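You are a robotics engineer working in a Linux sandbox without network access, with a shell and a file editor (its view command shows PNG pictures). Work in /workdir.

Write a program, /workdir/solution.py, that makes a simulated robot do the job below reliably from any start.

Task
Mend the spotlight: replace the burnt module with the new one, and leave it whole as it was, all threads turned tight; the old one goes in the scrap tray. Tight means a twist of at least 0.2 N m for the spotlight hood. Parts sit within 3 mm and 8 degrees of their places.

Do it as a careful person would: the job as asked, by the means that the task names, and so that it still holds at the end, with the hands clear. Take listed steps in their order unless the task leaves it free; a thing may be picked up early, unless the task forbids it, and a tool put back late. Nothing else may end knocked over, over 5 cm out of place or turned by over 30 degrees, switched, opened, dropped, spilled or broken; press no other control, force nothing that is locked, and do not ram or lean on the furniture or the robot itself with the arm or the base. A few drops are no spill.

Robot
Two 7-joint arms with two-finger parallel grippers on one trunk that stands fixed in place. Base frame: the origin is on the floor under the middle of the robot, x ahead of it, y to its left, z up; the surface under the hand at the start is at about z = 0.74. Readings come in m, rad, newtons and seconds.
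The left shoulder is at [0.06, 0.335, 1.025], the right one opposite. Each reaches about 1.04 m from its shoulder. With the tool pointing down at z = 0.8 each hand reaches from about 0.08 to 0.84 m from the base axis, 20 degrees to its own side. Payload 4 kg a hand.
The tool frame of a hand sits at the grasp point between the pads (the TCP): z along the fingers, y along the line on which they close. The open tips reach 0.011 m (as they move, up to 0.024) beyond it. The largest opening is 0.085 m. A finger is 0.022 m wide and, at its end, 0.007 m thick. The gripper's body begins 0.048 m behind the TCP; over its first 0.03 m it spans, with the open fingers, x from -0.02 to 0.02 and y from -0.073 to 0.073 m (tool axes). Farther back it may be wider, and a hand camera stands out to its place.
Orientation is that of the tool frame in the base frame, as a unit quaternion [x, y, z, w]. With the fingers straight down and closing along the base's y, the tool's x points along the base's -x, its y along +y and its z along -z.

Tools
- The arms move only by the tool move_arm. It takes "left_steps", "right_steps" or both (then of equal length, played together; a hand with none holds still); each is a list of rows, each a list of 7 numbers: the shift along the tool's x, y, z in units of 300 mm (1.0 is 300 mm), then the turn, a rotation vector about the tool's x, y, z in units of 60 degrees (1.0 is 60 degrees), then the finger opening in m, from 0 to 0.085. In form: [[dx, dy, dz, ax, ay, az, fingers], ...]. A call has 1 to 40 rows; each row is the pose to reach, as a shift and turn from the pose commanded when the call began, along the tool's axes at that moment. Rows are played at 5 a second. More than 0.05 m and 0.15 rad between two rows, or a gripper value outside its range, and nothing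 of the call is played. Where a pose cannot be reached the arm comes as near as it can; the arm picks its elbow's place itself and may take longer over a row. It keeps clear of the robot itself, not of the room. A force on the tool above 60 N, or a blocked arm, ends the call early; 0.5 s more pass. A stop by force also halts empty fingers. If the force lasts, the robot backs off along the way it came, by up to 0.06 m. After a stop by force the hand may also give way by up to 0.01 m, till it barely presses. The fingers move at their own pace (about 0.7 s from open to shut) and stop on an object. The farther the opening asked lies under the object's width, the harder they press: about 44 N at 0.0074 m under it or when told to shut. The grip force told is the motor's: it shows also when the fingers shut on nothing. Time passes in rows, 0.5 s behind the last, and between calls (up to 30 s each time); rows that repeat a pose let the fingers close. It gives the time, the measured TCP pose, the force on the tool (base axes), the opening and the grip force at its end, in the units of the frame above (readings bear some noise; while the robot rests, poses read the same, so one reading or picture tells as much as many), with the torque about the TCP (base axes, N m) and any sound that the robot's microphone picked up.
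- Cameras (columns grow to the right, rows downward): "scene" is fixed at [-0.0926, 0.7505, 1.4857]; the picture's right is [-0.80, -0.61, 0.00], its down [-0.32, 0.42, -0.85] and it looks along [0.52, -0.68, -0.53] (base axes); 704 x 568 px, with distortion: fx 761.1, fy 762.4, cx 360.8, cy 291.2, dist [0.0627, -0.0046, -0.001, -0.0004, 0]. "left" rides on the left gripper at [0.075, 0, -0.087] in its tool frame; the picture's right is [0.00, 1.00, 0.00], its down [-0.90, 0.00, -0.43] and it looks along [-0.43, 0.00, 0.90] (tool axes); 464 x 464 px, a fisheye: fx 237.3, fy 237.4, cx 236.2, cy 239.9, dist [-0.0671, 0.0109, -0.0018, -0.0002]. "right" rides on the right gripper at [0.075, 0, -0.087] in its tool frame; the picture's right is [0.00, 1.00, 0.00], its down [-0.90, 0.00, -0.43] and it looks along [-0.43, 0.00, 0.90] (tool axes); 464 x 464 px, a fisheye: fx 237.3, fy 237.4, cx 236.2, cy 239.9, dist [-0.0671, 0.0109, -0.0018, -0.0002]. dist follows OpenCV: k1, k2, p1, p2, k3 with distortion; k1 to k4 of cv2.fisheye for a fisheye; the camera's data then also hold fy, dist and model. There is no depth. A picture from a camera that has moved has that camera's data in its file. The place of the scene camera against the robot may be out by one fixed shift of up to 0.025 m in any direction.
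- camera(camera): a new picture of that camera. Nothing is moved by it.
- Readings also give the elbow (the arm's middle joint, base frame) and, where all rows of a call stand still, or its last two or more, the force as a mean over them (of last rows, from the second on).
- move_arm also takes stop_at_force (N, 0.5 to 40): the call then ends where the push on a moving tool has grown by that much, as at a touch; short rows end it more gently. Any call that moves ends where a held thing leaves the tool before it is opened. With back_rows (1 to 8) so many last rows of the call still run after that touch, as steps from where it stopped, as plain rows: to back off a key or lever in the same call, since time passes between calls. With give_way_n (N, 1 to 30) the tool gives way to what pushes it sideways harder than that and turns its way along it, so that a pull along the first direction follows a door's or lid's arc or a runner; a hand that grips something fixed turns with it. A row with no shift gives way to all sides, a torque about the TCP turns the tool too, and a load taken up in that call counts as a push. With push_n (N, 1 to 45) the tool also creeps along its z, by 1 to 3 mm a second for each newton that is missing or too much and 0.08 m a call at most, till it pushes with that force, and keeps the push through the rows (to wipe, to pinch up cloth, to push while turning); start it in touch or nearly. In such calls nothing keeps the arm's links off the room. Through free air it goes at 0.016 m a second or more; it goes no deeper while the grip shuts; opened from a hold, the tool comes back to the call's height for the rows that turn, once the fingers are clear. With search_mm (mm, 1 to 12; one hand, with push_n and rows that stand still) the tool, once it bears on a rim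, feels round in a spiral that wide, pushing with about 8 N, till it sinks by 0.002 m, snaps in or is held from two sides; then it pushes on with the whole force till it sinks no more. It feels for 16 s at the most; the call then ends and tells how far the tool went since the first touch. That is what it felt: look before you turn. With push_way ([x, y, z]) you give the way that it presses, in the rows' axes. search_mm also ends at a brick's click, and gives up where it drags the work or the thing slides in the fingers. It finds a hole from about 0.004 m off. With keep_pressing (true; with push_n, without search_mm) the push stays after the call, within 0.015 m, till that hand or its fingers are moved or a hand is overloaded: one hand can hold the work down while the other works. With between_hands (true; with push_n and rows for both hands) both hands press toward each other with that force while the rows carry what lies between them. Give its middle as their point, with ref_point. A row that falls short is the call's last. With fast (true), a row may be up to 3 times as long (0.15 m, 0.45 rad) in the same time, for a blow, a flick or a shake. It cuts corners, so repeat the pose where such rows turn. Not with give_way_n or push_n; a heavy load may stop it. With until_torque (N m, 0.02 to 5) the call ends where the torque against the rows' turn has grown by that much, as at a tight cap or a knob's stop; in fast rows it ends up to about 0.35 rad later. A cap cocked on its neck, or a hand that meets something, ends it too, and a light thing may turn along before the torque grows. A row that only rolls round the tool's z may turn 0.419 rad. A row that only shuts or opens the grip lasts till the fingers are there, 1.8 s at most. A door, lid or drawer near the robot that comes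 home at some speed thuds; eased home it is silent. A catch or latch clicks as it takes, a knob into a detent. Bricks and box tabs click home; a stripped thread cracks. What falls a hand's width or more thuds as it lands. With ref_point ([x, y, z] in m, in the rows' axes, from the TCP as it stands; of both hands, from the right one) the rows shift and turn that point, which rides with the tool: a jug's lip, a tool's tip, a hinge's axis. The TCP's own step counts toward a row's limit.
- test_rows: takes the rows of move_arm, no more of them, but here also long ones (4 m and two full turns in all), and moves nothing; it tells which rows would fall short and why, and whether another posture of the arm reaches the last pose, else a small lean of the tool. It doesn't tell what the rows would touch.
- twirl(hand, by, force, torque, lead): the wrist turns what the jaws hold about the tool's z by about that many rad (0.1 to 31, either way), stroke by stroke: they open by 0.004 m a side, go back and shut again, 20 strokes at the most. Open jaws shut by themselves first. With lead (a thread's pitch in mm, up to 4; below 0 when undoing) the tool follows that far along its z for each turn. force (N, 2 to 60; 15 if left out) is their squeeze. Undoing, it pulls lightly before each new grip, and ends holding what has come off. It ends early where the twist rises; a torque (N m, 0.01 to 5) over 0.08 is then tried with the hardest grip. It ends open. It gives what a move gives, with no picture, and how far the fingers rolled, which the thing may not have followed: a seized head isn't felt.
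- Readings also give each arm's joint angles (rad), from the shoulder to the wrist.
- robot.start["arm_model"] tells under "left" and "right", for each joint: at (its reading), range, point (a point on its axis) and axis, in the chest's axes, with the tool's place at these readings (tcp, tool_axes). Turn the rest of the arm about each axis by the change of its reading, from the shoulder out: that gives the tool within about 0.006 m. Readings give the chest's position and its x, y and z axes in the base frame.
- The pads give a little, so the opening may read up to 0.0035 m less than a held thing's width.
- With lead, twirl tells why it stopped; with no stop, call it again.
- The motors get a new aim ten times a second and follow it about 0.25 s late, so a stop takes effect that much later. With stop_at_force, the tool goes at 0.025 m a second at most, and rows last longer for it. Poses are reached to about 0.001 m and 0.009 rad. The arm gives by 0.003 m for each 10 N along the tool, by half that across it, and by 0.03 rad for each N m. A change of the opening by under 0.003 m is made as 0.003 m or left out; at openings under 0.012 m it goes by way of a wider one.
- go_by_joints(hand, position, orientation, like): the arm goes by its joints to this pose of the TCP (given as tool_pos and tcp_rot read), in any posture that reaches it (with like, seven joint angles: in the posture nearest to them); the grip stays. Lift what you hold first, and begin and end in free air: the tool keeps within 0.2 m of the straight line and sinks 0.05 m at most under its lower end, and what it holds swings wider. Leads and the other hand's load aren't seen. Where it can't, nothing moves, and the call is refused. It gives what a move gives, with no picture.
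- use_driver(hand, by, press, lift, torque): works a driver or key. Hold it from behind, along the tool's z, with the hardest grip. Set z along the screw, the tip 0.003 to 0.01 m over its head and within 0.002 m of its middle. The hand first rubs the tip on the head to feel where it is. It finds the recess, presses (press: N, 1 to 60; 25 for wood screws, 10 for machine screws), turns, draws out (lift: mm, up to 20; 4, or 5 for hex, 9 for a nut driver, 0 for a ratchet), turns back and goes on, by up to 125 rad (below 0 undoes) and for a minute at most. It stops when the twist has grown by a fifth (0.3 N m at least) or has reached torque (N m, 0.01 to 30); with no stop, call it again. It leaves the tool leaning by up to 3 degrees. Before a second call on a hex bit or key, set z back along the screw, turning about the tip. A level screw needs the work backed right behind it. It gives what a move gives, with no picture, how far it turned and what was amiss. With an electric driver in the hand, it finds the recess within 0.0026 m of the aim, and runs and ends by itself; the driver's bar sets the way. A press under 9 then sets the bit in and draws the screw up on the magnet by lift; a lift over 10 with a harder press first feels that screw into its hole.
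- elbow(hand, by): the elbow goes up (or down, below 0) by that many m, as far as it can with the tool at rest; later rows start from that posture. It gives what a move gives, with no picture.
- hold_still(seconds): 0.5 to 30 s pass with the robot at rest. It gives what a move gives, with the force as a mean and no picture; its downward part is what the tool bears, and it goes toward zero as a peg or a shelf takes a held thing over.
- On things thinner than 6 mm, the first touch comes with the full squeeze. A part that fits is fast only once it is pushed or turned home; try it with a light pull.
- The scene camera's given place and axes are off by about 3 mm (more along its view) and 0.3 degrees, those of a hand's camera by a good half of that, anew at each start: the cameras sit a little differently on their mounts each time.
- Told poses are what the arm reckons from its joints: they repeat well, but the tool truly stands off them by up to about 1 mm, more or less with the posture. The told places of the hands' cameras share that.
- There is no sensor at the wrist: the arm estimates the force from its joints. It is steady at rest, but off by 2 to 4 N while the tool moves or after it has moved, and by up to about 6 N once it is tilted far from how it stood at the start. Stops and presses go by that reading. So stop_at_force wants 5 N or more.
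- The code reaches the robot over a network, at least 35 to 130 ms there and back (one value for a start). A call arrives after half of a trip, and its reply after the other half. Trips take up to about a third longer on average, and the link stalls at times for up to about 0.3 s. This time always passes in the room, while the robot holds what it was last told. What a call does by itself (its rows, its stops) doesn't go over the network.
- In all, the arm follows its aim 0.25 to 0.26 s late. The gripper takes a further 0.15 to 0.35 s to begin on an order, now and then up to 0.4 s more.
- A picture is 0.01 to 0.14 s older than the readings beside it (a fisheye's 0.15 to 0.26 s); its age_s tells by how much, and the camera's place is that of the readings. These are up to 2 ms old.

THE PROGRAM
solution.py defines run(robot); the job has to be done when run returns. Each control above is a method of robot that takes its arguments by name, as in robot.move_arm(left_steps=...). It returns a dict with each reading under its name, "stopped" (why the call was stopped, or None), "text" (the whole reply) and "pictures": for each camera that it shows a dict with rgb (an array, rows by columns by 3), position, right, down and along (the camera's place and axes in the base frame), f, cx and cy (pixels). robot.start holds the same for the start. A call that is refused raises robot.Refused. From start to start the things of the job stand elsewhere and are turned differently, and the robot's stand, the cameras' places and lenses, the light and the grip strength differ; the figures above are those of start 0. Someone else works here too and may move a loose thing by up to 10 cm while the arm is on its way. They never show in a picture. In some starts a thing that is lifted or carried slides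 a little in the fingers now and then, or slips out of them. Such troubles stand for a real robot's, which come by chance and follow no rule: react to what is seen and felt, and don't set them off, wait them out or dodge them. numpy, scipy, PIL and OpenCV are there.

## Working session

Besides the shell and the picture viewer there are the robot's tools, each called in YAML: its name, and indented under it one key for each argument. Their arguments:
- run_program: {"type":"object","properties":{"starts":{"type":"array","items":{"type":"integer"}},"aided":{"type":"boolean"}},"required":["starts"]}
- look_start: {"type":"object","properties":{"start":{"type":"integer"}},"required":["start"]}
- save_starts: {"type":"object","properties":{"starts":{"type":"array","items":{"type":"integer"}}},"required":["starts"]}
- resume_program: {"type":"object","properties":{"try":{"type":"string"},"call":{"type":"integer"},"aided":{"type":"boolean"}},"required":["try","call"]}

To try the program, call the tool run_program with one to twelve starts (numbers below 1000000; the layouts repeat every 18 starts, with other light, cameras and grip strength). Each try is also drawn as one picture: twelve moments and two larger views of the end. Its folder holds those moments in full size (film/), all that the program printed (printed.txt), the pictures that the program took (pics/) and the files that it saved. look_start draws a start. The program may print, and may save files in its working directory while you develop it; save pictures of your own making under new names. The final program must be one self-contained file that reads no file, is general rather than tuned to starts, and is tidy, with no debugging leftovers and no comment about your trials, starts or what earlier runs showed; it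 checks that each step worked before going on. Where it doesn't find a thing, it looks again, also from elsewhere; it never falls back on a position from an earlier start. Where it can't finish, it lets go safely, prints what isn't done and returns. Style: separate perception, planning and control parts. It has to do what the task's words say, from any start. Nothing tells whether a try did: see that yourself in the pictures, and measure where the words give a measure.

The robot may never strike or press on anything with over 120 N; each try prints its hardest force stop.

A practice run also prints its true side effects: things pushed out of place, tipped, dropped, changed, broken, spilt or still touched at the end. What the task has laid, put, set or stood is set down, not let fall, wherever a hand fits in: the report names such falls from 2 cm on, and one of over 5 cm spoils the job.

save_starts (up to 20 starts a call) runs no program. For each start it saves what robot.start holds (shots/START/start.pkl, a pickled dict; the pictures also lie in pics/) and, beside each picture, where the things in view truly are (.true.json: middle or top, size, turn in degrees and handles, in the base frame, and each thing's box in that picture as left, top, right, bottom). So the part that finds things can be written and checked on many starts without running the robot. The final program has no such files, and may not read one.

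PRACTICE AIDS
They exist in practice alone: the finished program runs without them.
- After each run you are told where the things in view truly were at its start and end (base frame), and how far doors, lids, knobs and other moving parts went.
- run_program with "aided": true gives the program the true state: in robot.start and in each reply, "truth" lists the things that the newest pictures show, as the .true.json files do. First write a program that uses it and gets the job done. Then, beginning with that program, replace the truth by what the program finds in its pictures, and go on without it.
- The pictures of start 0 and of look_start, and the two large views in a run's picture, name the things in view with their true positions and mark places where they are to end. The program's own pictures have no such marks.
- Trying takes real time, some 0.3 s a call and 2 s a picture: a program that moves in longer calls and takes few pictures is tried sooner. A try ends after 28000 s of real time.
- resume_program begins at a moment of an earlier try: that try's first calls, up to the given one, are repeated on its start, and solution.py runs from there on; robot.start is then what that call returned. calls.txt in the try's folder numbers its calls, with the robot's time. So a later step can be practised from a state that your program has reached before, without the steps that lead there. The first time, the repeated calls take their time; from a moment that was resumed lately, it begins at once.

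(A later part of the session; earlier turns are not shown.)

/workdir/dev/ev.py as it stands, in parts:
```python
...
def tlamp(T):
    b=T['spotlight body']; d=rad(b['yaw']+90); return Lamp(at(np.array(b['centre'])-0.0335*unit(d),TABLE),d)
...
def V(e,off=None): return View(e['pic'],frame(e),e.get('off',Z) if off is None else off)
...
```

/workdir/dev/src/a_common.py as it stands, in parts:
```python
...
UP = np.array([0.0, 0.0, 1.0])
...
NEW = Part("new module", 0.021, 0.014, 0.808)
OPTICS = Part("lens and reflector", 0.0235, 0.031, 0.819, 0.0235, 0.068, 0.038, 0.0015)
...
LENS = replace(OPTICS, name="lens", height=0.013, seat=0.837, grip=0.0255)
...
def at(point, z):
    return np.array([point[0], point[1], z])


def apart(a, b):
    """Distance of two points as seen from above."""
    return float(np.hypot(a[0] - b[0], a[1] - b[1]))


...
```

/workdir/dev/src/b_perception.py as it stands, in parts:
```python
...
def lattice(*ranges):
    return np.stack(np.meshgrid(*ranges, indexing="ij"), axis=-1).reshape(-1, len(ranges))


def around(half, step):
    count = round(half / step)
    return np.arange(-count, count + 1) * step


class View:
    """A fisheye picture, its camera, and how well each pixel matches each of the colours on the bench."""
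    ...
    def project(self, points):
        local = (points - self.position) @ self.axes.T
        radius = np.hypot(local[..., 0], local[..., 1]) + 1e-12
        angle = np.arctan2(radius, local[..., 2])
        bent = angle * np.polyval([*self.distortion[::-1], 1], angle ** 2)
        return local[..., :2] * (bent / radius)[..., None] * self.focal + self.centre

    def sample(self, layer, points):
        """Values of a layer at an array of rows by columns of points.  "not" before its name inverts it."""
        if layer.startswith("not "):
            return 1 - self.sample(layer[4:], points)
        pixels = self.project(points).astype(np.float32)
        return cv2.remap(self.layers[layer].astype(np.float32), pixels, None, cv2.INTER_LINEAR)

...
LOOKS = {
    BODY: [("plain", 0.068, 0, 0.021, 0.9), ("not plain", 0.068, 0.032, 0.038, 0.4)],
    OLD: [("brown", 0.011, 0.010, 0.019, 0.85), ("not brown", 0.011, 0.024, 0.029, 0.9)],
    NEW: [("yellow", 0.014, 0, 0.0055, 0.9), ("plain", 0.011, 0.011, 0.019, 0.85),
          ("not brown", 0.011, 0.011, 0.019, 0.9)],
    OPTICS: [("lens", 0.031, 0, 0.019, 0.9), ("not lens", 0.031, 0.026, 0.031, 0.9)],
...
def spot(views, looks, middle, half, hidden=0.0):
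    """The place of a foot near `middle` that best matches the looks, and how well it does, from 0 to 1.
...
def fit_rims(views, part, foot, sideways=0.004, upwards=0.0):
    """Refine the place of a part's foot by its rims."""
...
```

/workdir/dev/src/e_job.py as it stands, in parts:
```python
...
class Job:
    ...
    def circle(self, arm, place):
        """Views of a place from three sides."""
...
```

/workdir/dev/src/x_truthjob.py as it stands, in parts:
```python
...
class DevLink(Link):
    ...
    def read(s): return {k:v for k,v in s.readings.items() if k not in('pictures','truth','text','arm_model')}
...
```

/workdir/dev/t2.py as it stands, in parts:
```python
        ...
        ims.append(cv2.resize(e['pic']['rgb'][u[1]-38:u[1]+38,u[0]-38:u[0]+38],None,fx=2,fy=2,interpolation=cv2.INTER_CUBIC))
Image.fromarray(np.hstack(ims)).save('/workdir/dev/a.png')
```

```bash
cd /workdir && for r in runs/0{18,19,20,21,22,23}_*; do echo -n "$(basename $r):$(ls $r/pics 2>/dev/null| wc -l) "; done; echo; cat > dev/t9.py <<'E'
exec(open('/workdir/dev/ev.py').read())
def triples(pat):
    for r in sorted(glob.glob(pat)):
        if not os.path.exists(r+'/pics') or not os.path.exists(r+'/log.pkl'): continue
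        L=pickle.load(open(r+'/log.pkl','rb'))
        F=sorted((x[:-4] for x in glob.glob(r+'/pics/*.png') if not os.path.basename(x).startswith('000') and 'scene' not in x),key=lambda x:int(os.path.basename(x).split('_')[0]))
        if len(F)<len(L): continue
        idx=[i for i,e in enumerate(L) if e['tag'].endswith('inspect/circle') or e['tag'].endswith('inspect')]
        k=0
        while k+2<len(idx):
            t=idx[k:k+3]
            if t[2]-t[0]!=2: k+=1; continue
            k+=3
            def load(t=t,L=L,F=F):
                es=[]
                for i in t:
                    e=dict(L[i]); e['pic']=json.load(open(F[i]+'.json')); e['pic']['rgb']=np.array(Image.open(F[i]+'.png').convert('RGB')); es.append(e)
                return es
            yield r.split('/')[-1],L[t[-1]],load
if __name__=='__main__':
  for pat in ('/workdir/dev/keep/*','/workdir/runs/02[0123]_*'):
    for r,e,load in triples(pat):
        T=e['known']
        if 'spotlight lens' not in T or 'spotlight body' not in T: continue
        ax=tlamp(T).axis; l=T['spotlight lens']; h=T['spotlight hood']
        if apart(l['centre'],ax)>0.012 or apart(h['centre'],ax)<0.02: continue
        if '023_start32' in r and e['n']>190: continue
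        vs=[V(x) for x in load()]
        f,s=spot(vs,LOOKS[OPTICS],at(ax,OPTICS.seat),0.012); f2,s2=spot(vs,LOOKS[LENS],at(f,NEW.top),0.004)
        z=fit_rims(vs,OPTICS,f-0.004*UP,0.003,0.016)
        print(r,e['n'],'true top %.3f tilt %s'%(l['foot_top_z'][1],l['tilt']),'scores %.3f %.3f'%(s,s2),'fit top %.4f'%(z[2]+0.031),np.round(1000*(z-l['centre'])[:2],1),flush=True)
E
timeout 550 python3 dev/t9.py
```

```text
018_start14:454 018_start3:1014 018_start5:322 018_start8:216 019_start1:1106 019_start14:388 019_start3:634 019_start8:1070 020_start1:254 020_start10:536 020_start13:108 020_start3:260 020_start7:654 020_start8:624 021_start18:124 021_start20:136 021_start22:136 021_start24:146 021_start27:134 021_start29:160 021_start30:134 021_start33:174 021_start34:134 021_start35:134 022_start35:2 023_start13:212 023_start19:294 023_start21:390 023_start23:308 023_start25:420 023_start28:230 023_start32:592 023_start8:322 
018_start14 109 true top 0.850 tilt 0 scores 0.999 0.825 fit top 0.8504 [0.1 0.1]
018_start14 131 true top 0.850 tilt 0 scores 0.998 0.827 fit top 0.8500 [-0.4 -0.5]
018_start14 168 true top 0.850 tilt 0 scores 0.999 0.831 fit top 0.8502 [-0.4 -0.4]
018_start14 179 true top 0.850 tilt 0 scores 0.998 0.815 fit top 0.8508 [-0.3 -0.6]
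019_start3 94 true top 0.850 tilt 0 scores 0.999 0.801 fit top 0.8500 [0.2 0.1]
023_start32 96 true top 0.850 tilt 0 scores 0.800 0.825 fit top 0.8504 [-0.5  0.3]
023_start32 108 true top 0.850 tilt 0 scores 0.802 0.828 fit top 0.8500 [-0.7  0.4]
023_start32 181 true top 0.850 tilt 0 scores 0.807 0.828 fit top 0.8502 [-0.7  0.3]
020_start1 77 true top 0.850 tilt 0 scores 0.999 0.794 fit top 0.8498 [-0.2 -0. ]
020_start1 325 true top 0.850 tilt 0 scores 0.999 0.793 fit top 0.8498 [ 0.1 -0.7]
020_start10 121 true top 0.850 tilt 0 scores 0.919 0.756 fit top 0.8500 [0.2 0. ]
020_start3 88 true top 0.850 tilt 0 scores 1.000 0.807 fit top 0.8500 [0.6 0. ]
020_start3 368 true top 0.850 tilt 0 scores 0.999 0.820 fit top 0.8498 [0.7 0.1]
020_start7 76 true top 0.850 tilt 0 scores 0.945 0.779 fit top 0.8502 [-0.6 -0. ]
020_start8 149 true top 0.850 tilt 0 scores 0.952 0.754 fit top 0.8500 [-0.1  0.8]
020_start8 186 true top 0.850 tilt 0 scores 0.941 0.748 fit top 0.8502 [-0.1  0.6]
020_start8 197 true top 0.850 tilt 0 scores 0.944 0.751 fit top 0.8502 [ 0.6 -0.1]
021_start18 71 true top 0.850 tilt 0 scores 1.000 0.824 fit top 0.8496 [-0.4 -0.5]
021_start18 150 true top 0.850 tilt 0 scores 1.000 0.815 fit top 0.8502 [0.3 0.4]
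021_start20 82 true top 0.850 tilt 0 scores 0.999 0.794 fit top 0.8500 [ 0.2 -0.3]
021_start20 159 true top 0.850 tilt 0 scores 0.999 0.795 fit top 0.8498 [ 0.1 -0.6]
021_start22 77 true top 0.850 tilt 0 scores 0.999 0.812 fit top 0.8500 [0.8 0.3]
021_start22 159 true top 0.850 tilt 0 scores 0.999 0.812 fit top 0.8502 [ 0.7 -0.6]
021_start24 97 true top 0.850 tilt 0 scores 0.998 0.771 fit top 0.8506 [-0.2 -0.3]
021_start24 175 true top 0.850 tilt 0 scores 0.998 0.783 fit top 0.8498 [-0.1 -0.1]
021_start27 77 true top 0.850 tilt 0 scores 0.999 0.826 fit top 0.8496 [-0.5 -0.3]
021_start27 151 true top 0.850 tilt 0 scores 0.999 0.801 fit top 0.8506 [0.6 0.4]
021_start29 92 true top 0.850 tilt 0 scores 0.979 0.841 fit top 0.8504 [0.4 0.7]
021_start29 190 true top 0.850 tilt 0 scores 0.970 0.830 fit top 0.8504 [0.8 1.5]
021_start30 79 true top 0.850 tilt 0 scores 0.998 0.802 fit top 0.8508 [0.1 0.7]
021_start30 157 true top 0.850 tilt 0 scores 0.998 0.794 fit top 0.8504 [ 0.3 -0.4]
021_start33 80 true top 0.850 tilt 0 scores 0.997 0.818 fit top 0.8504 [ 0.  -0.1]
021_start33 134 true top 0.850 tilt 0 scores 0.997 0.815 fit top 0.8504 [ 0.1 -0.1]
021_start33 145 true top 0.850 tilt 0 scores 0.997 0.804 fit top 0.8502 [-0.2  0.3]
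021_start33 222 true top 0.850 tilt 0 scores 0.998 0.815 fit top 0.8502 [-0.6  0. ]
021_start34 80 true top 0.850 tilt 0 scores 0.999 0.795 fit top 0.8498 [ 0.1 -0.2]
021_start34 159 true top 0.850 tilt 0 scores 0.999 0.785 fit top 0.8500 [ 0.2 -0. ]
021_start35 82 true top 0.850 tilt 0 scores 1.000 0.804 fit top 0.8502 [-0.3  0.8]
021_start35 160 true top 0.850 tilt 0 scores 1.000 0.795 fit top 0.8502 [0.2 0.3]
023_start13 198 true top 0.850 tilt 0 scores 0.998 0.820 fit top 0.8506 [-0.1  0.1]
023_start13 279 true top 0.850 tilt 0 scores 0.998 0.825 fit top 0.8504 [ 0.3 -0.1]
023_start19 110 true top 0.850 tilt 0 scores 1.000 0.800 fit top 0.8496 [-0.1  1.2]
023_start19 388 true top 0.850 tilt 0 scores 0.999 0.801 fit top 0.8498 [-0.6  0.9]
023_start21 88 true top 0.850 tilt 0 scores 1.000 0.833 fit top 0.8500 [0.1 0.4]
023_start21 512 true top 0.850 tilt 0 scores 1.000 0.835 fit top 0.8502 [-0.5  0.1]
023_start23 123 true top 0.850 tilt 0 scores 0.965 0.747 fit top 0.8500 [-0.5  0.4]
023_start23 356 true top 0.850 tilt 0 scores 0.999 0.803 fit top 0.8500 [-1.   0.8]
023_start25 96 true top 0.850 tilt 0 scores 0.948 0.809 fit top 0.8502 [-1.2 -0.3]
023_start28 170 true top 0.850 tilt 0 scores 0.932 0.777 fit top 0.8504 [0.7 0.2]
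023_start28 251 true top 0.850 tilt 0 scores 0.925 0.758 fit top 0.8504 [0.7 0. ]
023_start32 96 true top 0.850 tilt 0 scores 0.800 0.825 fit top 0.8504 [-0.5  0.3]
023_start32 108 true top 0.850 tilt 0 scores 0.802 0.828 fit top 0.8500 [-0.7  0.4]
023_start32 181 true top 0.850 tilt 0 scores 0.807 0.828 fit top 0.8502 [-0.7  0.3]
023_start8 88 true top 0.850 tilt 0 scores 0.943 0.749 fit top 0.8498 [-0.1  0. ]
023_start8 109 true top 0.850 tilt 0 scores 0.933 0.743 fit top 0.8500 [0.3 0.5]
023_start8 146 true top 0.850 tilt 0 scores 0.935 0.754 fit top 0.8494 [0.2 0.6]
023_start8 160 true top 0.850 tilt 0 scores 0.998 0.787 fit top 0.8496 [-0.   0.5]
023_start8 166 true top 0.850 tilt 0 scores 0.947 0.765 fit top 0.8496 [0.3 0.6]
023_start8 202 true top 0.850 tilt 0 scores 0.934 0.743 fit top 0.8498 [0.4 0.5]
023_start8 213 true top 0.850 tilt 0 scores 0.926 0.735 fit top 0.8498 [0.  0.2]
023_start8 432 true top 0.850 tilt 0 scores 0.932 0.742 fit top 0.8496 [-0.5  0.2]
```

```bash
cd /workdir && cat > dev/t10.py <<'E'
exec(open('/workdir/dev/t9.py').read().split("if __name__")[0])
for r,e,load in triples('/workdir/dev/keep/023_start32'):
    if e['n']!=96: continue
    es=load(); vs=[V(x) for x in es]; ax=tlamp(e['known']).axis
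    rows=[]
    for v,x in zip(vs,es):
        print(spot([v],LOOKS[OPTICS][:1],at(ax,OPTICS.seat),0.001)[1],spot([v],LOOKS[OPTICS][1:],at(ax,OPTICS.seat),0.001)[1])
        c=(140,150,330,340)
        a=x['pic']['rgb'][c[1]:c[3],c[0]:c[2]]; b=np.repeat((255*v.layers['lens'][c[1]:c[3],c[0]:c[2],None]).astype(np.uint8),3,2)
        rows.append(np.vstack([a,b]))
        p=v.project(at(ax,0.85)[None,None])[0,0].astype(int); print(x['pic']['rgb'][p[1]-8:p[1]+8,p[0]-8:p[0]+8].reshape(-1,3).mean(0))
    Image.fromarray(np.hstack(rows)).resize((1425,950),Image.NEAREST).save('/workdir/dev/a.png')
E
python3 dev/t10.py
```

```text
0.7156335711479187 1.0
[206.039 224.387 221.945]
0.8888860940933228 1.0
[192.301 209.367 206.949]
0.826312780380249 1.0
[208.871 227.168 224.988]
```

View /workdir/dev/a.png

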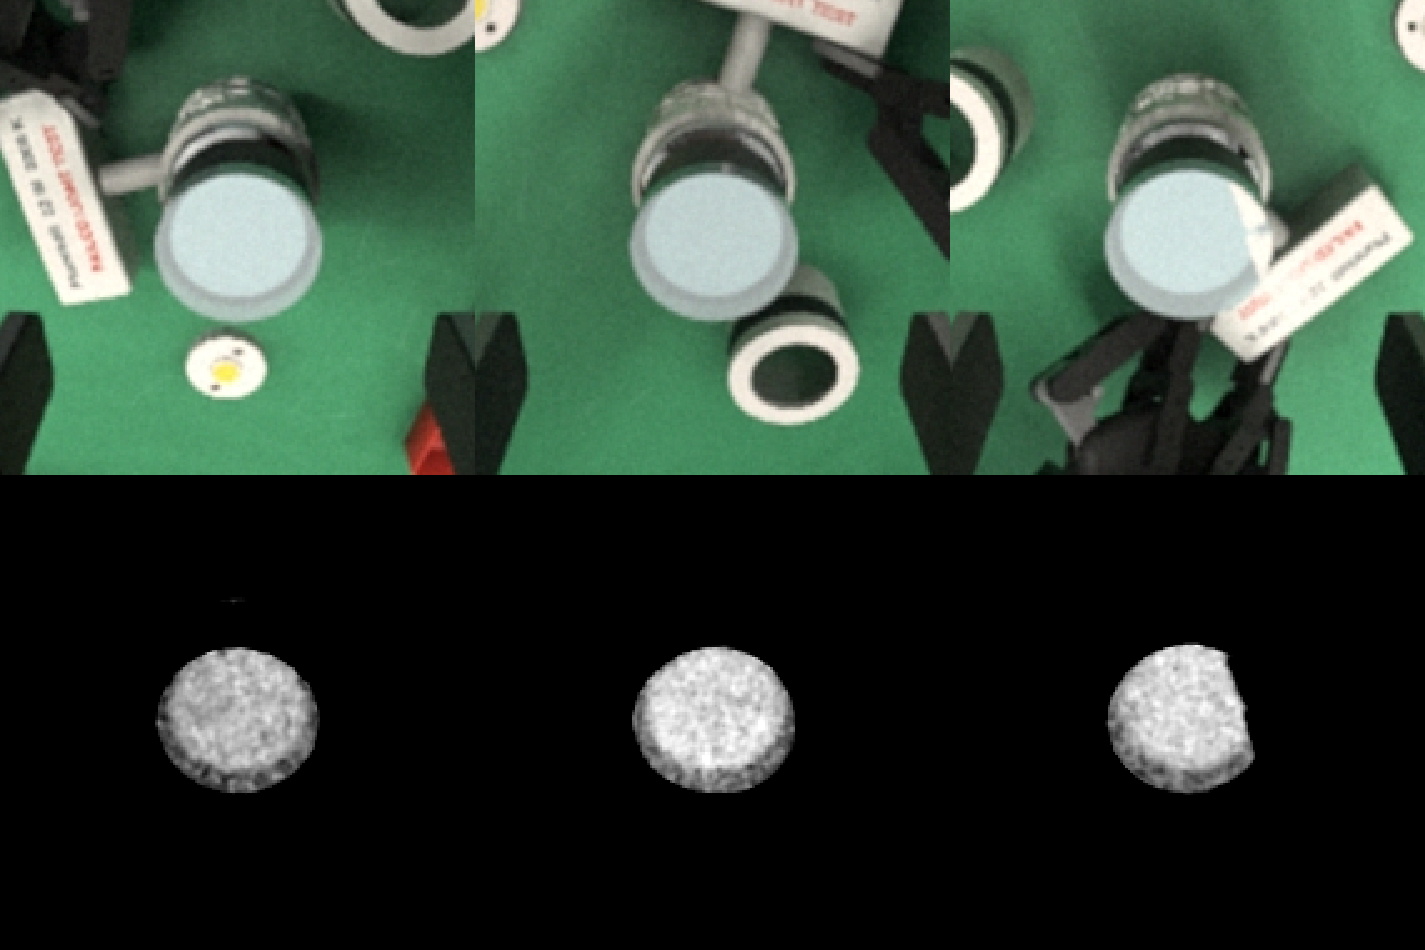

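```bash
cd /workdir && ls shots | tr '\n' ' '; ls shots/1 shots/1/pics; python3 -c "
import json,glob
f=glob.glob('/workdir/shots/1/pics/*left*.true.json')[0]; print(open(f).read()[:900])"
```

```text
0 1 10 11 12 13 14 15 16 17 2 3 4 5 6 7 8 9 shots/1:
pics
start.pkl

shots/1/pics:
000_left.json
000_left.png
000_left.true.json
000_right.json
000_right.png
000_right.true.json
000_scene.json
000_scene.png
000_scene.true.json
{"time_s": 0.0, "things": [{"name": "spotlight body", "centre": [0.584, 0.048, 0.777], "size": [0.1, 0.125, 0.075], "yaw": -39.0, "tilt": 0, "foot_top_z": [0.74, 0.815], "box": [103, 206, 183, 284]}, {"name": "module", "centre": [0.541, -0.113, 0.747], "size": [0.042, 0.042, 0.014], "yaw": -22.0, "tilt": 0, "foot_top_z": [0.74, 0.754], "box": [59, 205, 78, 228]}, {"name": "spotlight lens", "centre": [0.563, 0.022, 0.844], "size": [0.047, 0.047, 0.012], "yaw": -39.0, "tilt": 0, "foot_top_z": [0.837, 0.85], "box": [85, 243, 106, 268]}, {"name": "spotlight hood", "centre": [0.563, 0.022, 0.827], "size": [0.058, 0.058, 0.055], "yaw": -39.0, "tilt": 0, "foot_top_z": [0.8, 0.855], "box": [79, 221, 127, 276]}, {"name": "scrap tray", "top": [0.582, 0.285, 0.744], "size": [0.12, 0.1], "yaw": -52.0}, {"name": "scrap tray", "centre": [0.582, 0.285, 0.756], "size": [0.13, 0.11, 0.032], "yaw": -52.0,
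```

save_starts:
  starts: [36,37,38,39,40,41,42,43,44,45,46,47,48,49,50,51,52,53,54,55]

```text
shots/36: start.pkl, pics/000_scene.true.json, pics/000_right.true.json, pics/000_left.true.json
shots/37: start.pkl, pics/000_scene.true.json, pics/000_right.true.json, pics/000_left.true.json
shots/38: start.pkl, pics/000_scene.true.json, pics/000_right.true.json, pics/000_left.true.json
shots/39: start.pkl, pics/000_scene.true.json, pics/000_right.true.json, pics/000_left.true.json
shots/40: start.pkl, pics/000_scene.true.json, pics/000_right.true.json, pics/000_left.true.json
shots/41: start.pkl, pics/000_scene.true.json, pics/000_right.true.json, pics/000_left.true.json
shots/42: start.pkl, pics/000_scene.true.json, pics/000_right.true.json, pics/000_left.true.json
shots/43: start.pkl, pics/000_scene.true.json, pics/000_right.true.json, pics/000_left.true.json
shots/44: start.pkl, pics/000_scene.true.json, pics/000_right.true.json, pics/000_left.true.json
shots/45: start.pkl, pics/000_scene.true.json, pics/000_right.true.json, pics/000_left.true.json
shots/46: start.pkl, pics/000_scene.true.json, pics/000_right.true.json, pics/000_left.true.json
shots/47: start.pkl, pics/000_scene.true.json, pics/000_right.true.json, pics/000_left.true.json
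shots/48: start.pkl, pics/000_scene.true.json, pics/000_right.true.json, pics/000_left.true.json
shots/49: start.pkl, pics/000_scene.true.json, pics/000_right.true.json, pics/000_left.true.json
shots/50: start.pkl, pics/000_scene.true.json, pics/000_right.true.json, pics/000_left.true.json
shots/51: start.pkl, pics/000_scene.true.json, pics/000_right.true.json, pics/000_left.true.json
shots/52: start.pkl, pics/000_scene.true.json, pics/000_right.true.json, pics/000_left.true.json
shots/53: start.pkl, pics/000_scene.true.json, pics/000_right.true.json, pics/000_left.true.json
shots/54: start.pkl, pics/000_scene.true.json, pics/000_right.true.json, pics/000_left.true.json
shots/55: start.pkl, pics/000_scene.true.json, pics/000_right.true.json, pics/000_left.true.json
```

save_starts:
  starts: [56,57,58,59,60,61,62,63,64,65,66,67,68,69,70,71,72,73,74,75]

```text
shots/56: start.pkl, pics/000_scene.true.json, pics/000_right.true.json, pics/000_left.true.json
shots/57: start.pkl, pics/000_scene.true.json, pics/000_right.true.json, pics/000_left.true.json
shots/58: start.pkl, pics/000_scene.true.json, pics/000_right.true.json, pics/000_left.true.json
shots/59: start.pkl, pics/000_scene.true.json, pics/000_right.true.json, pics/000_left.true.json
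shots/60: start.pkl, pics/000_scene.true.json, pics/000_right.true.json, pics/000_left.true.json
shots/61: start.pkl, pics/000_scene.true.json, pics/000_right.true.json, pics/000_left.true.json
shots/62: start.pkl, pics/000_scene.true.json, pics/000_right.true.json, pics/000_left.true.json
shots/63: start.pkl, pics/000_scene.true.json, pics/000_right.true.json, pics/000_left.true.json
shots/64: start.pkl, pics/000_scene.true.json, pics/000_right.true.json, pics/000_left.true.json
shots/65: start.pkl, pics/000_scene.true.json, pics/000_right.true.json, pics/000_left.true.json
shots/66: start.pkl, pics/000_scene.true.json, pics/000_right.true.json, pics/000_left.true.json
shots/67: start.pkl, pics/000_scene.true.json, pics/000_right.true.json, pics/000_left.true.json
shots/68: start.pkl, pics/000_scene.true.json, pics/000_right.true.json, pics/000_left.true.json
shots/69: start.pkl, pics/000_scene.true.json, pics/000_right.true.json, pics/000_left.true.json
shots/70: start.pkl, pics/000_scene.true.json, pics/000_right.true.json, pics/000_left.true.json
shots/71: start.pkl, pics/000_scene.true.json, pics/000_right.true.json, pics/000_left.true.json
shots/72: start.pkl, pics/000_scene.true.json, pics/000_right.true.json, pics/000_left.true.json
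shots/73: start.pkl, pics/000_scene.true.json, pics/000_right.true.json, pics/000_left.true.json
shots/74: start.pkl, pics/000_scene.true.json, pics/000_right.true.json, pics/000_left.true.json
shots/75: start.pkl, pics/000_scene.true.json, pics/000_right.true.json, pics/000_left.true.json
```

save_starts:
  starts: [76,77,78,79,80,81,82,83,84,85,86,87,88,89,90,91,92,93,94,32]

```text
shots/76: start.pkl, pics/000_scene.true.json, pics/000_right.true.json, pics/000_left.true.json
shots/77: start.pkl, pics/000_scene.true.json, pics/000_right.true.json, pics/000_left.true.json
shots/78: start.pkl, pics/000_scene.true.json, pics/000_right.true.json, pics/000_left.true.json
shots/79: start.pkl, pics/000_scene.true.json, pics/000_right.true.json, pics/000_left.true.json
shots/80: start.pkl, pics/000_scene.true.json, pics/000_right.true.json, pics/000_left.true.json
shots/81: start.pkl, pics/000_scene.true.json, pics/000_right.true.json, pics/000_left.true.json
shots/82: start.pkl, pics/000_scene.true.json, pics/000_right.true.json, pics/000_left.true.json
shots/83: start.pkl, pics/000_scene.true.json, pics/000_right.true.json, pics/000_left.true.json
shots/84: start.pkl, pics/000_scene.true.json, pics/000_right.true.json, pics/000_left.true.json
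shots/85: start.pkl, pics/000_scene.true.json, pics/000_right.true.json, pics/000_left.true.json
shots/86: start.pkl, pics/000_scene.true.json, pics/000_right.true.json, pics/000_left.true.json
shots/87: start.pkl, pics/000_scene.true.json, pics/000_right.true.json, pics/000_left.true.json
shots/88: start.pkl, pics/000_scene.true.json, pics/000_right.true.json, pics/000_left.true.json
shots/89: start.pkl, pics/000_scene.true.json, pics/000_right.true.json, pics/000_left.true.json
shots/90: start.pkl, pics/000_scene.true.json, pics/000_right.true.json, pics/000_left.true.json
shots/91: start.pkl, pics/000_scene.true.json, pics/000_right.true.json, pics/000_left.true.json
shots/92: start.pkl, pics/000_scene.true.json, pics/000_right.true.json, pics/000_left.true.json
shots/93: start.pkl, pics/000_scene.true.json, pics/000_right.true.json, pics/000_left.true.json
shots/94: start.pkl, pics/000_scene.true.json, pics/000_right.true.json, pics/000_left.true.json
shots/32: start.pkl, pics/000_scene.true.json, pics/000_right.true.json, pics/000_left.true.json
```

```bash
cd /workdir && cat > dev/t11.py <<'E'
exec(open('/workdir/dev/ev.py').read())
def shots():
    for s in sorted(map(int,os.listdir('/workdir/shots'))):
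        S=pickle.load(open(f'/workdir/shots/{s}/start.pkl','rb'))
        for cam in('left','right'):
            T={t['name']:t for t in json.load(open(f'/workdir/shots/{s}/pics/000_{cam}.true.json'))['things'] if 'centre' in t}
            yield s,cam,S['pictures'][cam],Rotation.from_quat(S[cam+'_tcp_rot']).as_matrix(),T
if __name__=='__main__':
    R=[]
    for s,cam,p,F,T in shots():
        v=View(p,F,Z); im=cv2.GaussianBlur(p['rgb'].astype(np.float32),(0,0),0.8)+6; hue=np.log(im[...,[0,2]]/im[...,[1]])
        g=(hue[...,0]<-0.3)&(hue[...,1]<-0.08)&(im[...,1]>50); th=np.median(hue[g],axis=0); lv=np.median(im[...,1][g])
        v.layers['r'],v.layers['b'],v.layers['g']=hue[...,0],hue[...,1],im[...,1]
        row=[s,cam=='left',*th,lv]
        def med(pts): return [np.median(v.sample(k,pts[None])) for k in 'rbg']
        if 'spotlight lens' not in T or 'spotlight body' not in T: continue
        c=at(T['spotlight lens']['centre'],0.85)
        row+=med(c+lattice(around(0.005,0.002),around(0.005,0.002),[0.0]))
        lamp=tlamp(T)
        row+=med(at(c,0.855)+circle(0.0245,0,around(3,0.1)))
        w=(np.abs(hue[...,0])<0.15)&(np.abs(hue[...,1])<0.2)&(im[...,1]>0.8*lv)&(im.max(2)<255); row+=[*np.median(hue[w],axis=0),w.mean()]
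        k=(np.abs(hue[...,0])<0.2)&(np.abs(hue[...,1])<0.2)&(im[...,1]>25)&(im[...,1]<0.5*lv); k[:300]=0; row+=[*np.median(hue[k],axis=0),k.mean()]
        R.append(row)
    R=np.array(R); np.save('/workdir/dev/col.npy',R); print(len(R))
    names='s cam tr tb lv lr lb lg hr hb hg wr wb wn kr kb kn'.split()
    for i,n in enumerate(names[2:],2): print(n,np.percentile(R[:,i],[0,5,25,50,75,95,100]))
    import matplotlib; matplotlib.use('Agg'); import matplotlib.pyplot as P
E
python3 dev/t11.py 2>&1 | tail -20
```

```text
tr [-0.807 -0.717 -0.678 -0.66  -0.644 -0.625 -0.591]
tb [-0.354 -0.323 -0.302 -0.282 -0.266 -0.24  -0.202]
lv [122.488 132.938 144.323 152.573 162.576 175.048 197.603]
lr [-0.35  -0.281 -0.155 -0.133 -0.109 -0.064 -0.012]
lb [-0.346 -0.141  0.017  0.036  0.053  0.076  0.129]
lg [ 21.436  34.713 142.689 216.384 234.023 252.881 260.84 ]
hr [-0.364 -0.21  -0.074 -0.037 -0.016 -0.004  0.009]
hb [-0.335 -0.111 -0.02  -0.007 -0.     0.029  0.05 ]
hg [ 21.874  33.227 106.221 234.049 255.044 259.724 260.788]
wr [-0.142 -0.082 -0.053 -0.033 -0.022 -0.003  0.069]
wb [-0.092 -0.061 -0.044 -0.029 -0.013  0.009  0.161]
wn [0.009 0.034 0.049 0.057 0.068 0.084 0.097]
kr [-0.176 -0.143 -0.106 -0.079 -0.054 -0.031  0.032]
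kb [-0.101 -0.059 -0.027 -0.005  0.017  0.052  0.086]
kn [0.005 0.022 0.04  0.062 0.082 0.121 0.143]
Traceback (most recent call last):
  File "/workdir/dev/t11.py", line 27, in <module>
    import matplotlib; matplotlib.use('Agg'); import matplotlib.pyplot as P
    ^^^^^^^^^^^^^^^^^
ModuleNotFoundError: No module named 'matplotlib'
```

```bash
cd /workdir && python3 - <<'E'
import numpy as np
np.set_printoptions(suppress=True,precision=3,linewidth=200)
R=np.load('dev/col.npy'); names='s cam tr tb lv lr lb lg hr hb hg wr wb wn kr kb kn'.split(); D=dict(zip(names,R.T))
ok=(D['lg']>0.9*D['lv'])&(D['hg']>1.1*D['lv'])&(D['lr']>-0.22)
print(ok.sum())
D={k:v[ok] for k,v in D.items()}
P=lambda x:np.percentile(x,[0,2,10,50,90,98,100])
l=D['lb']-D['lr']; h=D['hb']-D['hr']; t=D['tb']-D['tr']; w=D['wb']-D['wr']; k=D['kb']-D['kr']
print('lens',P(l)); print('hood',P(h)); print('table',P(t)); print('white',P(w)); print('dark',P(k))
for n,x in dict(t=t,w=w,k=k,h=h,lg=D['lg']).items():
    a=np.polyfit(x,l,1); print(n,'corr %.2f'%np.corrcoef(x,l)[0,1],a,'res',np.std(l-np.polyval(a,x)).round(4))
cur=l+(0.38-t)/2
print('cur',P(cur)); print('full',P(l+(0.38-t))); print('l-w',P(l-w)); print('h cur',P(h+(0.38-t)/2),'h full',P(h+0.38-t),'h-w',P(h-w))
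print('lb cur',P(D['lb']+(-0.29-D['tb'])/2), 'lb-wb',P(D['lb']-D['wb']))
i=np.argsort(cur)[:10]
for j in i: print(int(D['s'][j]),int(D['cam'][j]),'l %.3f cur %.3f t %.3f w %.3f h %.3f lg %.0f lv %.0f lb %.3f'%(l[j],cur[j],t[j],w[j],h[j],D['lg'][j],D['lv'][j],D['lb'][j]))
for j in np.where(D['s']==32)[0]: print(32,int(D['cam'][j]),'l %.3f cur %.3f t %.3f w %.3f h %.3f lg %.0f lv %.0f'%(l[j],cur[j],t[j],w[j],h[j],D['lg'][j],D['lv'][j]))
E
```

```text
112
lens [0.036 0.069 0.116 0.171 0.227 0.266 0.313]
hood [-0.087 -0.035 -0.003  0.02   0.067  0.109  0.16 ]
table [0.269 0.298 0.331 0.375 0.444 0.479 0.522]
white [-0.096 -0.07  -0.038  0.008  0.061  0.091  0.135]
dark [-0.056 -0.009  0.023  0.075  0.141  0.176  0.189]
t corr 0.85 [ 0.878 -0.163] res 0.0246
w corr 0.84 [0.963 0.162] res 0.0252
k corr 0.79 [0.755 0.113] res 0.0287
h corr 0.71 [0.966 0.147] res 0.033
lg corr -0.18 [-0.     0.271] res 0.046
cur [0.04  0.083 0.143 0.176 0.202 0.22  0.242]
full [0.023 0.115 0.152 0.175 0.191 0.196 0.202]
l-w [0.008 0.095 0.147 0.168 0.178 0.186 0.189]
h cur [-0.042 -0.018  0.001  0.021  0.052  0.079  0.137] h full [-0.063 -0.037 -0.013  0.026  0.064  0.081  0.116] h-w [-0.061 -0.042 -0.016  0.016  0.048  0.063  0.108]
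lb cur [-0.025 -0.005  0.02   0.038  0.051  0.06   0.062] lb-wb [-0.005  0.027  0.059  0.069  0.075  0.078  0.081]
50 0 l 0.054 cur 0.040 t 0.408 w 0.045 h 0.011 lg 260 lv 198 lb 0.000
1 1 l 0.089 cur 0.056 t 0.446 w 0.066 h 0.015 lg 260 lv 165 lb 0.001
64 1 l 0.036 cur 0.082 t 0.290 w -0.081 h -0.087 lg 204 lv 149 lb -0.008
43 1 l 0.066 cur 0.089 t 0.334 w -0.026 h 0.006 lg 261 lv 170 lb -0.001
70 1 l 0.107 cur 0.118 t 0.357 w -0.013 h 0.019 lg 260 lv 160 lb 0.002
86 1 l 0.100 cur 0.120 t 0.339 w -0.029 h -0.017 lg 227 lv 144 lb 0.018
39 0 l 0.138 cur 0.132 t 0.392 w 0.033 h 0.007 lg 260 lv 175 lb 0.000
32 1 l 0.077 cur 0.133 t 0.269 w -0.096 h -0.037 lg 246 lv 148 lb -0.011
50 1 l 0.110 cur 0.136 t 0.328 w -0.036 h -0.002 lg 251 lv 159 lb 0.013
37 1 l 0.094 cur 0.137 t 0.295 w -0.074 h -0.047 lg 218 lv 144 lb -0.022
32 1 l 0.077 cur 0.133 t 0.269 w -0.096 h -0.037 lg 246 lv 148
32 0 l 0.163 cur 0.169 t 0.368 w -0.003 h 0.027 lg 252 lv 179
```

```bash
cd /workdir && cat > dev/t12.py <<'E'
exec(open('/workdir/dev/t9.py').read().split("if __name__")[0])
seen=set()
for r,e,load in triples('/workdir/runs/02[0123]_*'):
    T=e['known']
    if 'spotlight lens' not in T or 'spotlight body' not in T or r in seen: continue
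    ax=tlamp(T).axis; l=T['spotlight lens']; h=T['spotlight hood']
    if apart(l['centre'],ax)>0.012 or apart(h['centre'],ax)<0.02: continue
    seen.add(r); out=[]
    for x in load():
        v=V(x); rgb=x['pic']['rgb']; im=cv2.GaussianBlur(rgb.astype(np.float32),(0,0),0.8)+6; hue=np.log(im[...,[0,2]]/im[...,[1]])
        g=(hue[...,0]<-0.3)&(hue[...,1]<-0.08)&(im[...,1]>50); th=np.median(hue[g],axis=0); lv=np.median(im[...,1][g])
        p=v.project(at(ax,0.85)[None,None])[0,0].astype(int); c=np.median(rgb[p[1]-8:p[1]+8,p[0]-8:p[0]+8].reshape(-1,3),0)
        out.append('lv %3.0f t %.2f lens %s l+ %.3f'%(lv,th[1]-th[0],c.astype(int),np.log((c[2]+6)/(c[0]+6))+0.38-th[1]+th[0]))
    print(r,x['cam'][0],' | '.join(out))
E
python3 dev/t12.py; python3 - <<'E'
from PIL import Image
W=Image.new('RGB',(464*4,464*2))
for i,(s,c) in enumerate([(50,'right'),(1,'left'),(43,'left'),(70,'left'),(39,'right'),(64,'left'),(37,'left'),(32,'left')]): W.paste(Image.open(f'/workdir/shots/{s}/pics/000_{c}.png'),(464*(i%4),464*(i//4)))
W.save('/workdir/dev/a.png')
E
```

```text
020_start1 r lv 156 t 0.42 lens [193 224 239] l+ 0.165 | lv 140 t 0.42 lens [173 201 215] l+ 0.168 | lv 152 t 0.42 lens [183 214 229] l+ 0.180
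020_start10 l lv 148 t 0.39 lens [236 253 254] l+ 0.057 | lv 132 t 0.39 lens [172 200 210] l+ 0.179 | lv 139 t 0.41 lens [188 219 229] l+ 0.161
020_start3 r lv 155 t 0.41 lens [189 221 237] l+ 0.194 | lv 151 t 0.40 lens [188 220 236] l+ 0.205 | lv 147 t 0.40 lens [185 216 233] l+ 0.204
020_start7 l lv 149 t 0.36 lens [212 242 253] l+ 0.193 | lv 155 t 0.36 lens [203 233 243] l+ 0.199 | lv 156 t 0.38 lens [201 230 241] l+ 0.180
020_start8 l lv 162 t 0.47 lens [190 229 247] l+ 0.167 | lv 169 t 0.47 lens [196 237 255] l+ 0.171 | lv 145 t 0.46 lens [178 215 230] l+ 0.165
021_start18 r lv 139 t 0.36 lens [175 200 210] l+ 0.196 | lv 141 t 0.36 lens [187 211 222] l+ 0.190 | lv 140 t 0.36 lens [188 214 224] l+ 0.188
021_start20 r lv 147 t 0.43 lens [172 209 217] l+ 0.175 | lv 148 t 0.42 lens [180 218 227] l+ 0.181 | lv 150 t 0.43 lens [176 214 223] l+ 0.184
021_start22 r lv 154 t 0.42 lens [178 211 225] l+ 0.183 | lv 154 t 0.41 lens [191 226 240] l+ 0.188 | lv 157 t 0.42 lens [191 226 240] l+ 0.185
021_start24 r lv 154 t 0.43 lens [172 207 220] l+ 0.185 | lv 155 t 0.42 lens [193 230 245] l+ 0.192 | lv 146 t 0.43 lens [174 208 222] l+ 0.188
021_start27 r lv 145 t 0.34 lens [187 211 220] l+ 0.198 | lv 139 t 0.34 lens [187 211 219] l+ 0.197 | lv 126 t 0.35 lens [165 186 194] l+ 0.190
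021_start29 l lv 139 t 0.37 lens [193 220 228] l+ 0.173 | lv 143 t 0.35 lens [193 220 229] l+ 0.198 | lv 143 t 0.36 lens [199 227 235] l+ 0.181
021_start30 r lv 138 t 0.37 lens [173 197 208] l+ 0.188 | lv 125 t 0.36 lens [168 192 203] l+ 0.202 | lv 153 t 0.36 lens [189 216 228] l+ 0.201
021_start33 r lv 153 t 0.37 lens [186 222 226] l+ 0.195 | lv 148 t 0.37 lens [181 216 220] l+ 0.196 | lv 158 t 0.37 lens [188 224 228] l+ 0.193
021_start34 r lv 153 t 0.41 lens [185 220 234] l+ 0.196 | lv 142 t 0.41 lens [179 213 227] l+ 0.197 | lv 132 t 0.42 lens [158 188 201] l+ 0.193
021_start35 r lv 126 t 0.41 lens [151 177 186] l+ 0.170 | lv 133 t 0.40 lens [167 195 205] l+ 0.182 | lv 125 t 0.40 lens [150 176 185] l+ 0.179
023_start13 l lv 143 t 0.39 lens [198 228 240] l+ 0.176 | lv 132 t 0.39 lens [175 201 212] l+ 0.173 | lv 138 t 0.40 lens [187 215 226] l+ 0.165
023_start19 r lv 136 t 0.41 lens [159 190 199] l+ 0.187 | lv 138 t 0.40 lens [164 196 205] l+ 0.194 | lv 129 t 0.40 lens [149 179 187] l+ 0.195
023_start21 r lv 147 t 0.39 lens [178 208 219] l+ 0.193 | lv 138 t 0.38 lens [173 201 212] l+ 0.201 | lv 154 t 0.38 lens [182 212 223] l+ 0.202
023_start23 r lv 177 t 0.39 lens [220 255 255] l+ 0.133 | lv 170 t 0.39 lens [210 243 253] l+ 0.175 | lv 166 t 0.38 lens [205 237 247] l+ 0.177
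023_start25 l lv 132 t 0.33 lens [186 211 215] l+ 0.188 | lv 154 t 0.32 lens [202 230 235] l+ 0.204 | lv 148 t 0.35 lens [190 216 221] l+ 0.180
023_start28 l lv 141 t 0.37 lens [214 227 231] l+ 0.087 | lv 134 t 0.37 lens [173 198 207] l+ 0.185 | lv 126 t 0.39 lens [167 192 200] l+ 0.166
023_start32 l lv 139 t 0.28 lens [206 224 222] l+ 0.170 | lv 141 t 0.26 lens [192 209 207] l+ 0.190 | lv 146 t 0.26 lens [209 227 225] l+ 0.188
023_start8 l lv 139 t 0.47 lens [182 219 235] l+ 0.163 | lv 145 t 0.46 lens [182 220 237] l+ 0.176 | lv 137 t 0.49 lens [173 209 225] l+ 0.149
```

View /workdir/dev/a.png

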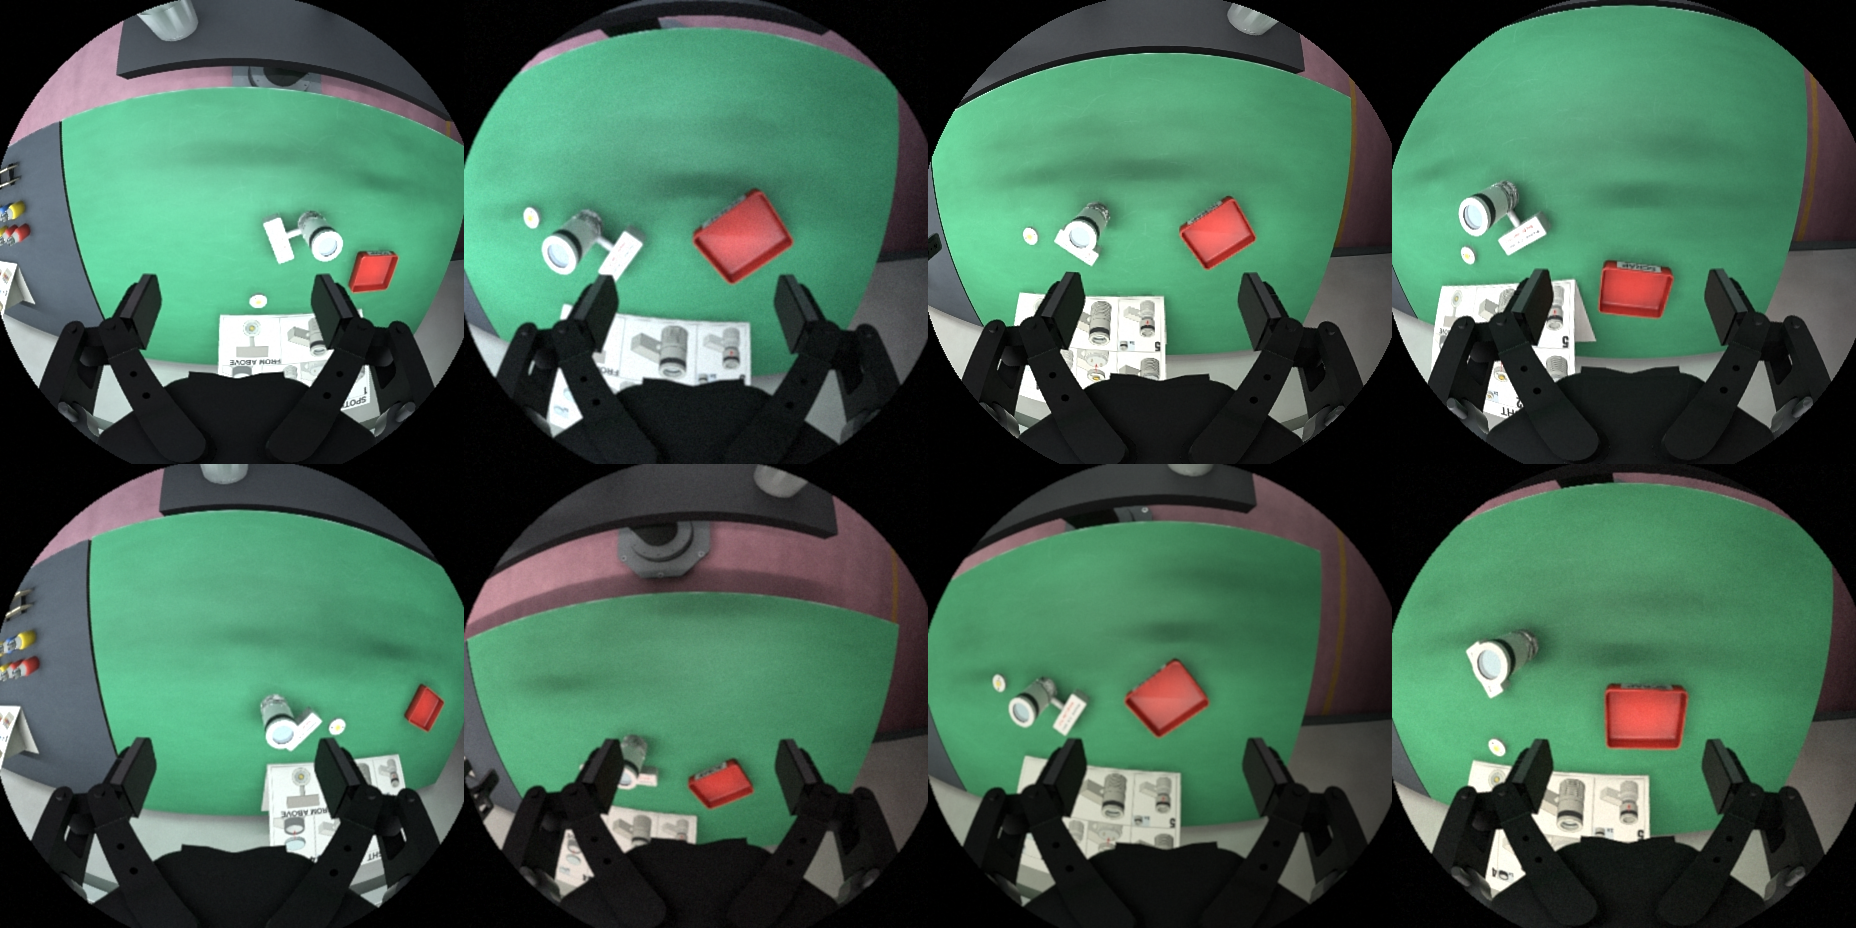

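```bash
cd /workdir && python3 - <<'E'
import numpy as np
np.set_printoptions(suppress=True,precision=3,linewidth=200)
R=np.load('dev/col.npy'); names='s cam tr tb lv lr lb lg hr hb hg wr wb wn kr kb kn'.split(); D=dict(zip(names,R.T))
ok=(D['lg']>1.15*D['lv'])&(D['hg']>1.1*D['lv'])&(D['lr']>-0.22)&(D['lg']<240)
D={k:v[ok] for k,v in D.items()}; print(ok.sum())
A=np.c_[D['tr']+0.67,D['tb']+0.29,np.ones(ok.sum())]
for k in 'lr lb wr wb'.split():
    c=np.linalg.lstsq(A,D[k],rcond=None)[0]; print(k,c,'res',np.std(D[k]-A@c).round(4),'raw',np.std(D[k]).round(4))
for f in (0.5,0.8,1):
    print(f,[np.std(D[k]-f*A[:,i]).round(4) for k,i in(('lr',0),('lb',1),('wr',0),('wb',1))], np.std(D['lb']-D['lr']-f*(A[:,1]-A[:,0])).round(4))
E
grep -n "hue\b\|red, blue" dev/src/b_perception.py; cat dev/scan.py | head -30; ls dev/t*.py; head -30 dev/t8.py
```

```text
85
lr [ 0.845 -0.121 -0.139] res 0.0088 raw 0.0265
lb [-0.214  0.654  0.039] res 0.0074 raw 0.0212
wr [ 0.776 -0.118 -0.04 ] res 0.0061 raw 0.0238
wb [-0.13   0.756 -0.031] res 0.0042 raw 0.021
0.5 [np.float64(0.0144), np.float64(0.0114), np.float64(0.0113), np.float64(0.0097)] 0.0237
0.8 [np.float64(0.0096), np.float64(0.0088), np.float64(0.0066), np.float64(0.0051)] 0.0144
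1 [np.float64(0.0094), np.float64(0.01), np.float64(0.0079), np.float64(0.0063)] 0.0135
41:        hue = np.log(image[..., [0, 2]] / image[..., [1]])
42:        greenish = (hue[..., 0] < -0.3) & (hue[..., 1] < -0.08) & (image[..., 1] > 50)
45:            hue += np.clip(TABLE_HUE - np.median(hue[greenish], axis=0), -0.1, 0.1).astype(np.float32) / 2
47:        red, blue, light = hue[..., 0], hue[..., 1], image.max(axis=2) / np.float32(level)
import pickle,glob,sys,re,numpy as np
for r in sorted(glob.glob('/workdir/runs/'+sys.argv[1]),key=lambda r:(r.split('/')[-1][:3],int(r.split('start')[-1]))):
    try: T=open(r+'/dev.txt').read().split('\n'); C=pickle.load(open(r+'/calls.pkl','rb'))
    except FileNotFoundError: continue
    seats=[];cur=None
    for l in T:
        if re.search(r'#\d+ +seat ',l): seats.append(0); cur=True
        elif cur and 'look_at_part' in l: seats[-1]+=1
        elif cur and 'STOP' not in l: cur=None
    errs=[max(map(abs,map(float,m.group(1).split()[:2]))) for l in T if 'inspect' in l for m in [re.search(r'err \[([^\]]*)\]',l)] if m]
    dz=[float(re.search(r'dz (\S+)',l).group(1)) for l in T if '-> inspect' in l]
    tw=[l.split('tighten ')[1].split('] [')[0] for l in T if '-> tighten' in l]
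    tw=[(t.split()[0][0],t.count(',')+1,t.split(',')[-2:]) for t in tw]
    free=[(max(np.linalg.norm(c['read'][s+'_wrist_force']) for s in('left','right')),c['n']) for c in C]
    print(r.split('/')[-1],T[1].split('find_things')[-1][:22],'seat looks',[s//2 for s in seats],'insp err %.1f'%np.nanmax(errs or [0]),'dz %.1f..%.1f'%(min(dz or [0]),max(dz or [0])),'F %.0f #%d'%max(free),tw,'shift',sum('shift' in l for l in T),'TR',sum('TROUBLE' in l for l in T),[l[10:90] for l in T if '!!' in l or 'REFUSED' in l][:3])
dev/t1.py
dev/t10.py
dev/t11.py
dev/t12.py
dev/t2.py
dev/t3.py
dev/t4.py
dev/t5.py
dev/t6.py
dev/t7.py
dev/t8.py
dev/t9.py
dev/t_f.py
exec(open('/workdir/dev/ev.py').read())
ALL=[OLD,NEW,OPTICS,LENS,REFLECTOR,HOOD]
for run,L in logs('020_start8'):
    C=[e for e in L if 'examine' in e['tag']][6:30]
    for i in range(0,len(C),3):
        g=C[i:i+3]; T=g[2]['known']; out=[]
        for p in (NEW,OLD,OPTICS,HOOD):
            f=tfoot(T,p); d=apart(f,tcp(g[0]))
            if 0.04<d<0.16:
                vs=[V(e) for e in g]; r=identify(vs,[p],at(f,TABLE),0.009,True)
                out.append((p.name[:4],round(d,2),r and round(np.degrees(r.tilt))))
        print(g[2]['n'],out)
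B=Bench(Lamp(np.array([0.479,-0.002,TABLE]),0.0),Tray(np.array([0.5,0.2,TABLE]),0.0),[BODY,OLD,OPTICS,HOOD],{},[])
for a,b in (([0.6,-0.2],[0.4,0.08]),([0.45,-0.2],[0.5,0.2]),([0.6,-0.25],[0.4,-0.2])):
    t0=time.time(); w=B.route(RIGHT,NEW,RIGHT.grasp(NEW,at(a,TABLE)),RIGHT.grasp(NEW,at(b,TABLE)),TABLE); print(len(w),w[len(w)//2].position,max(p.position[2] for p in w),time.time()-t0)
```

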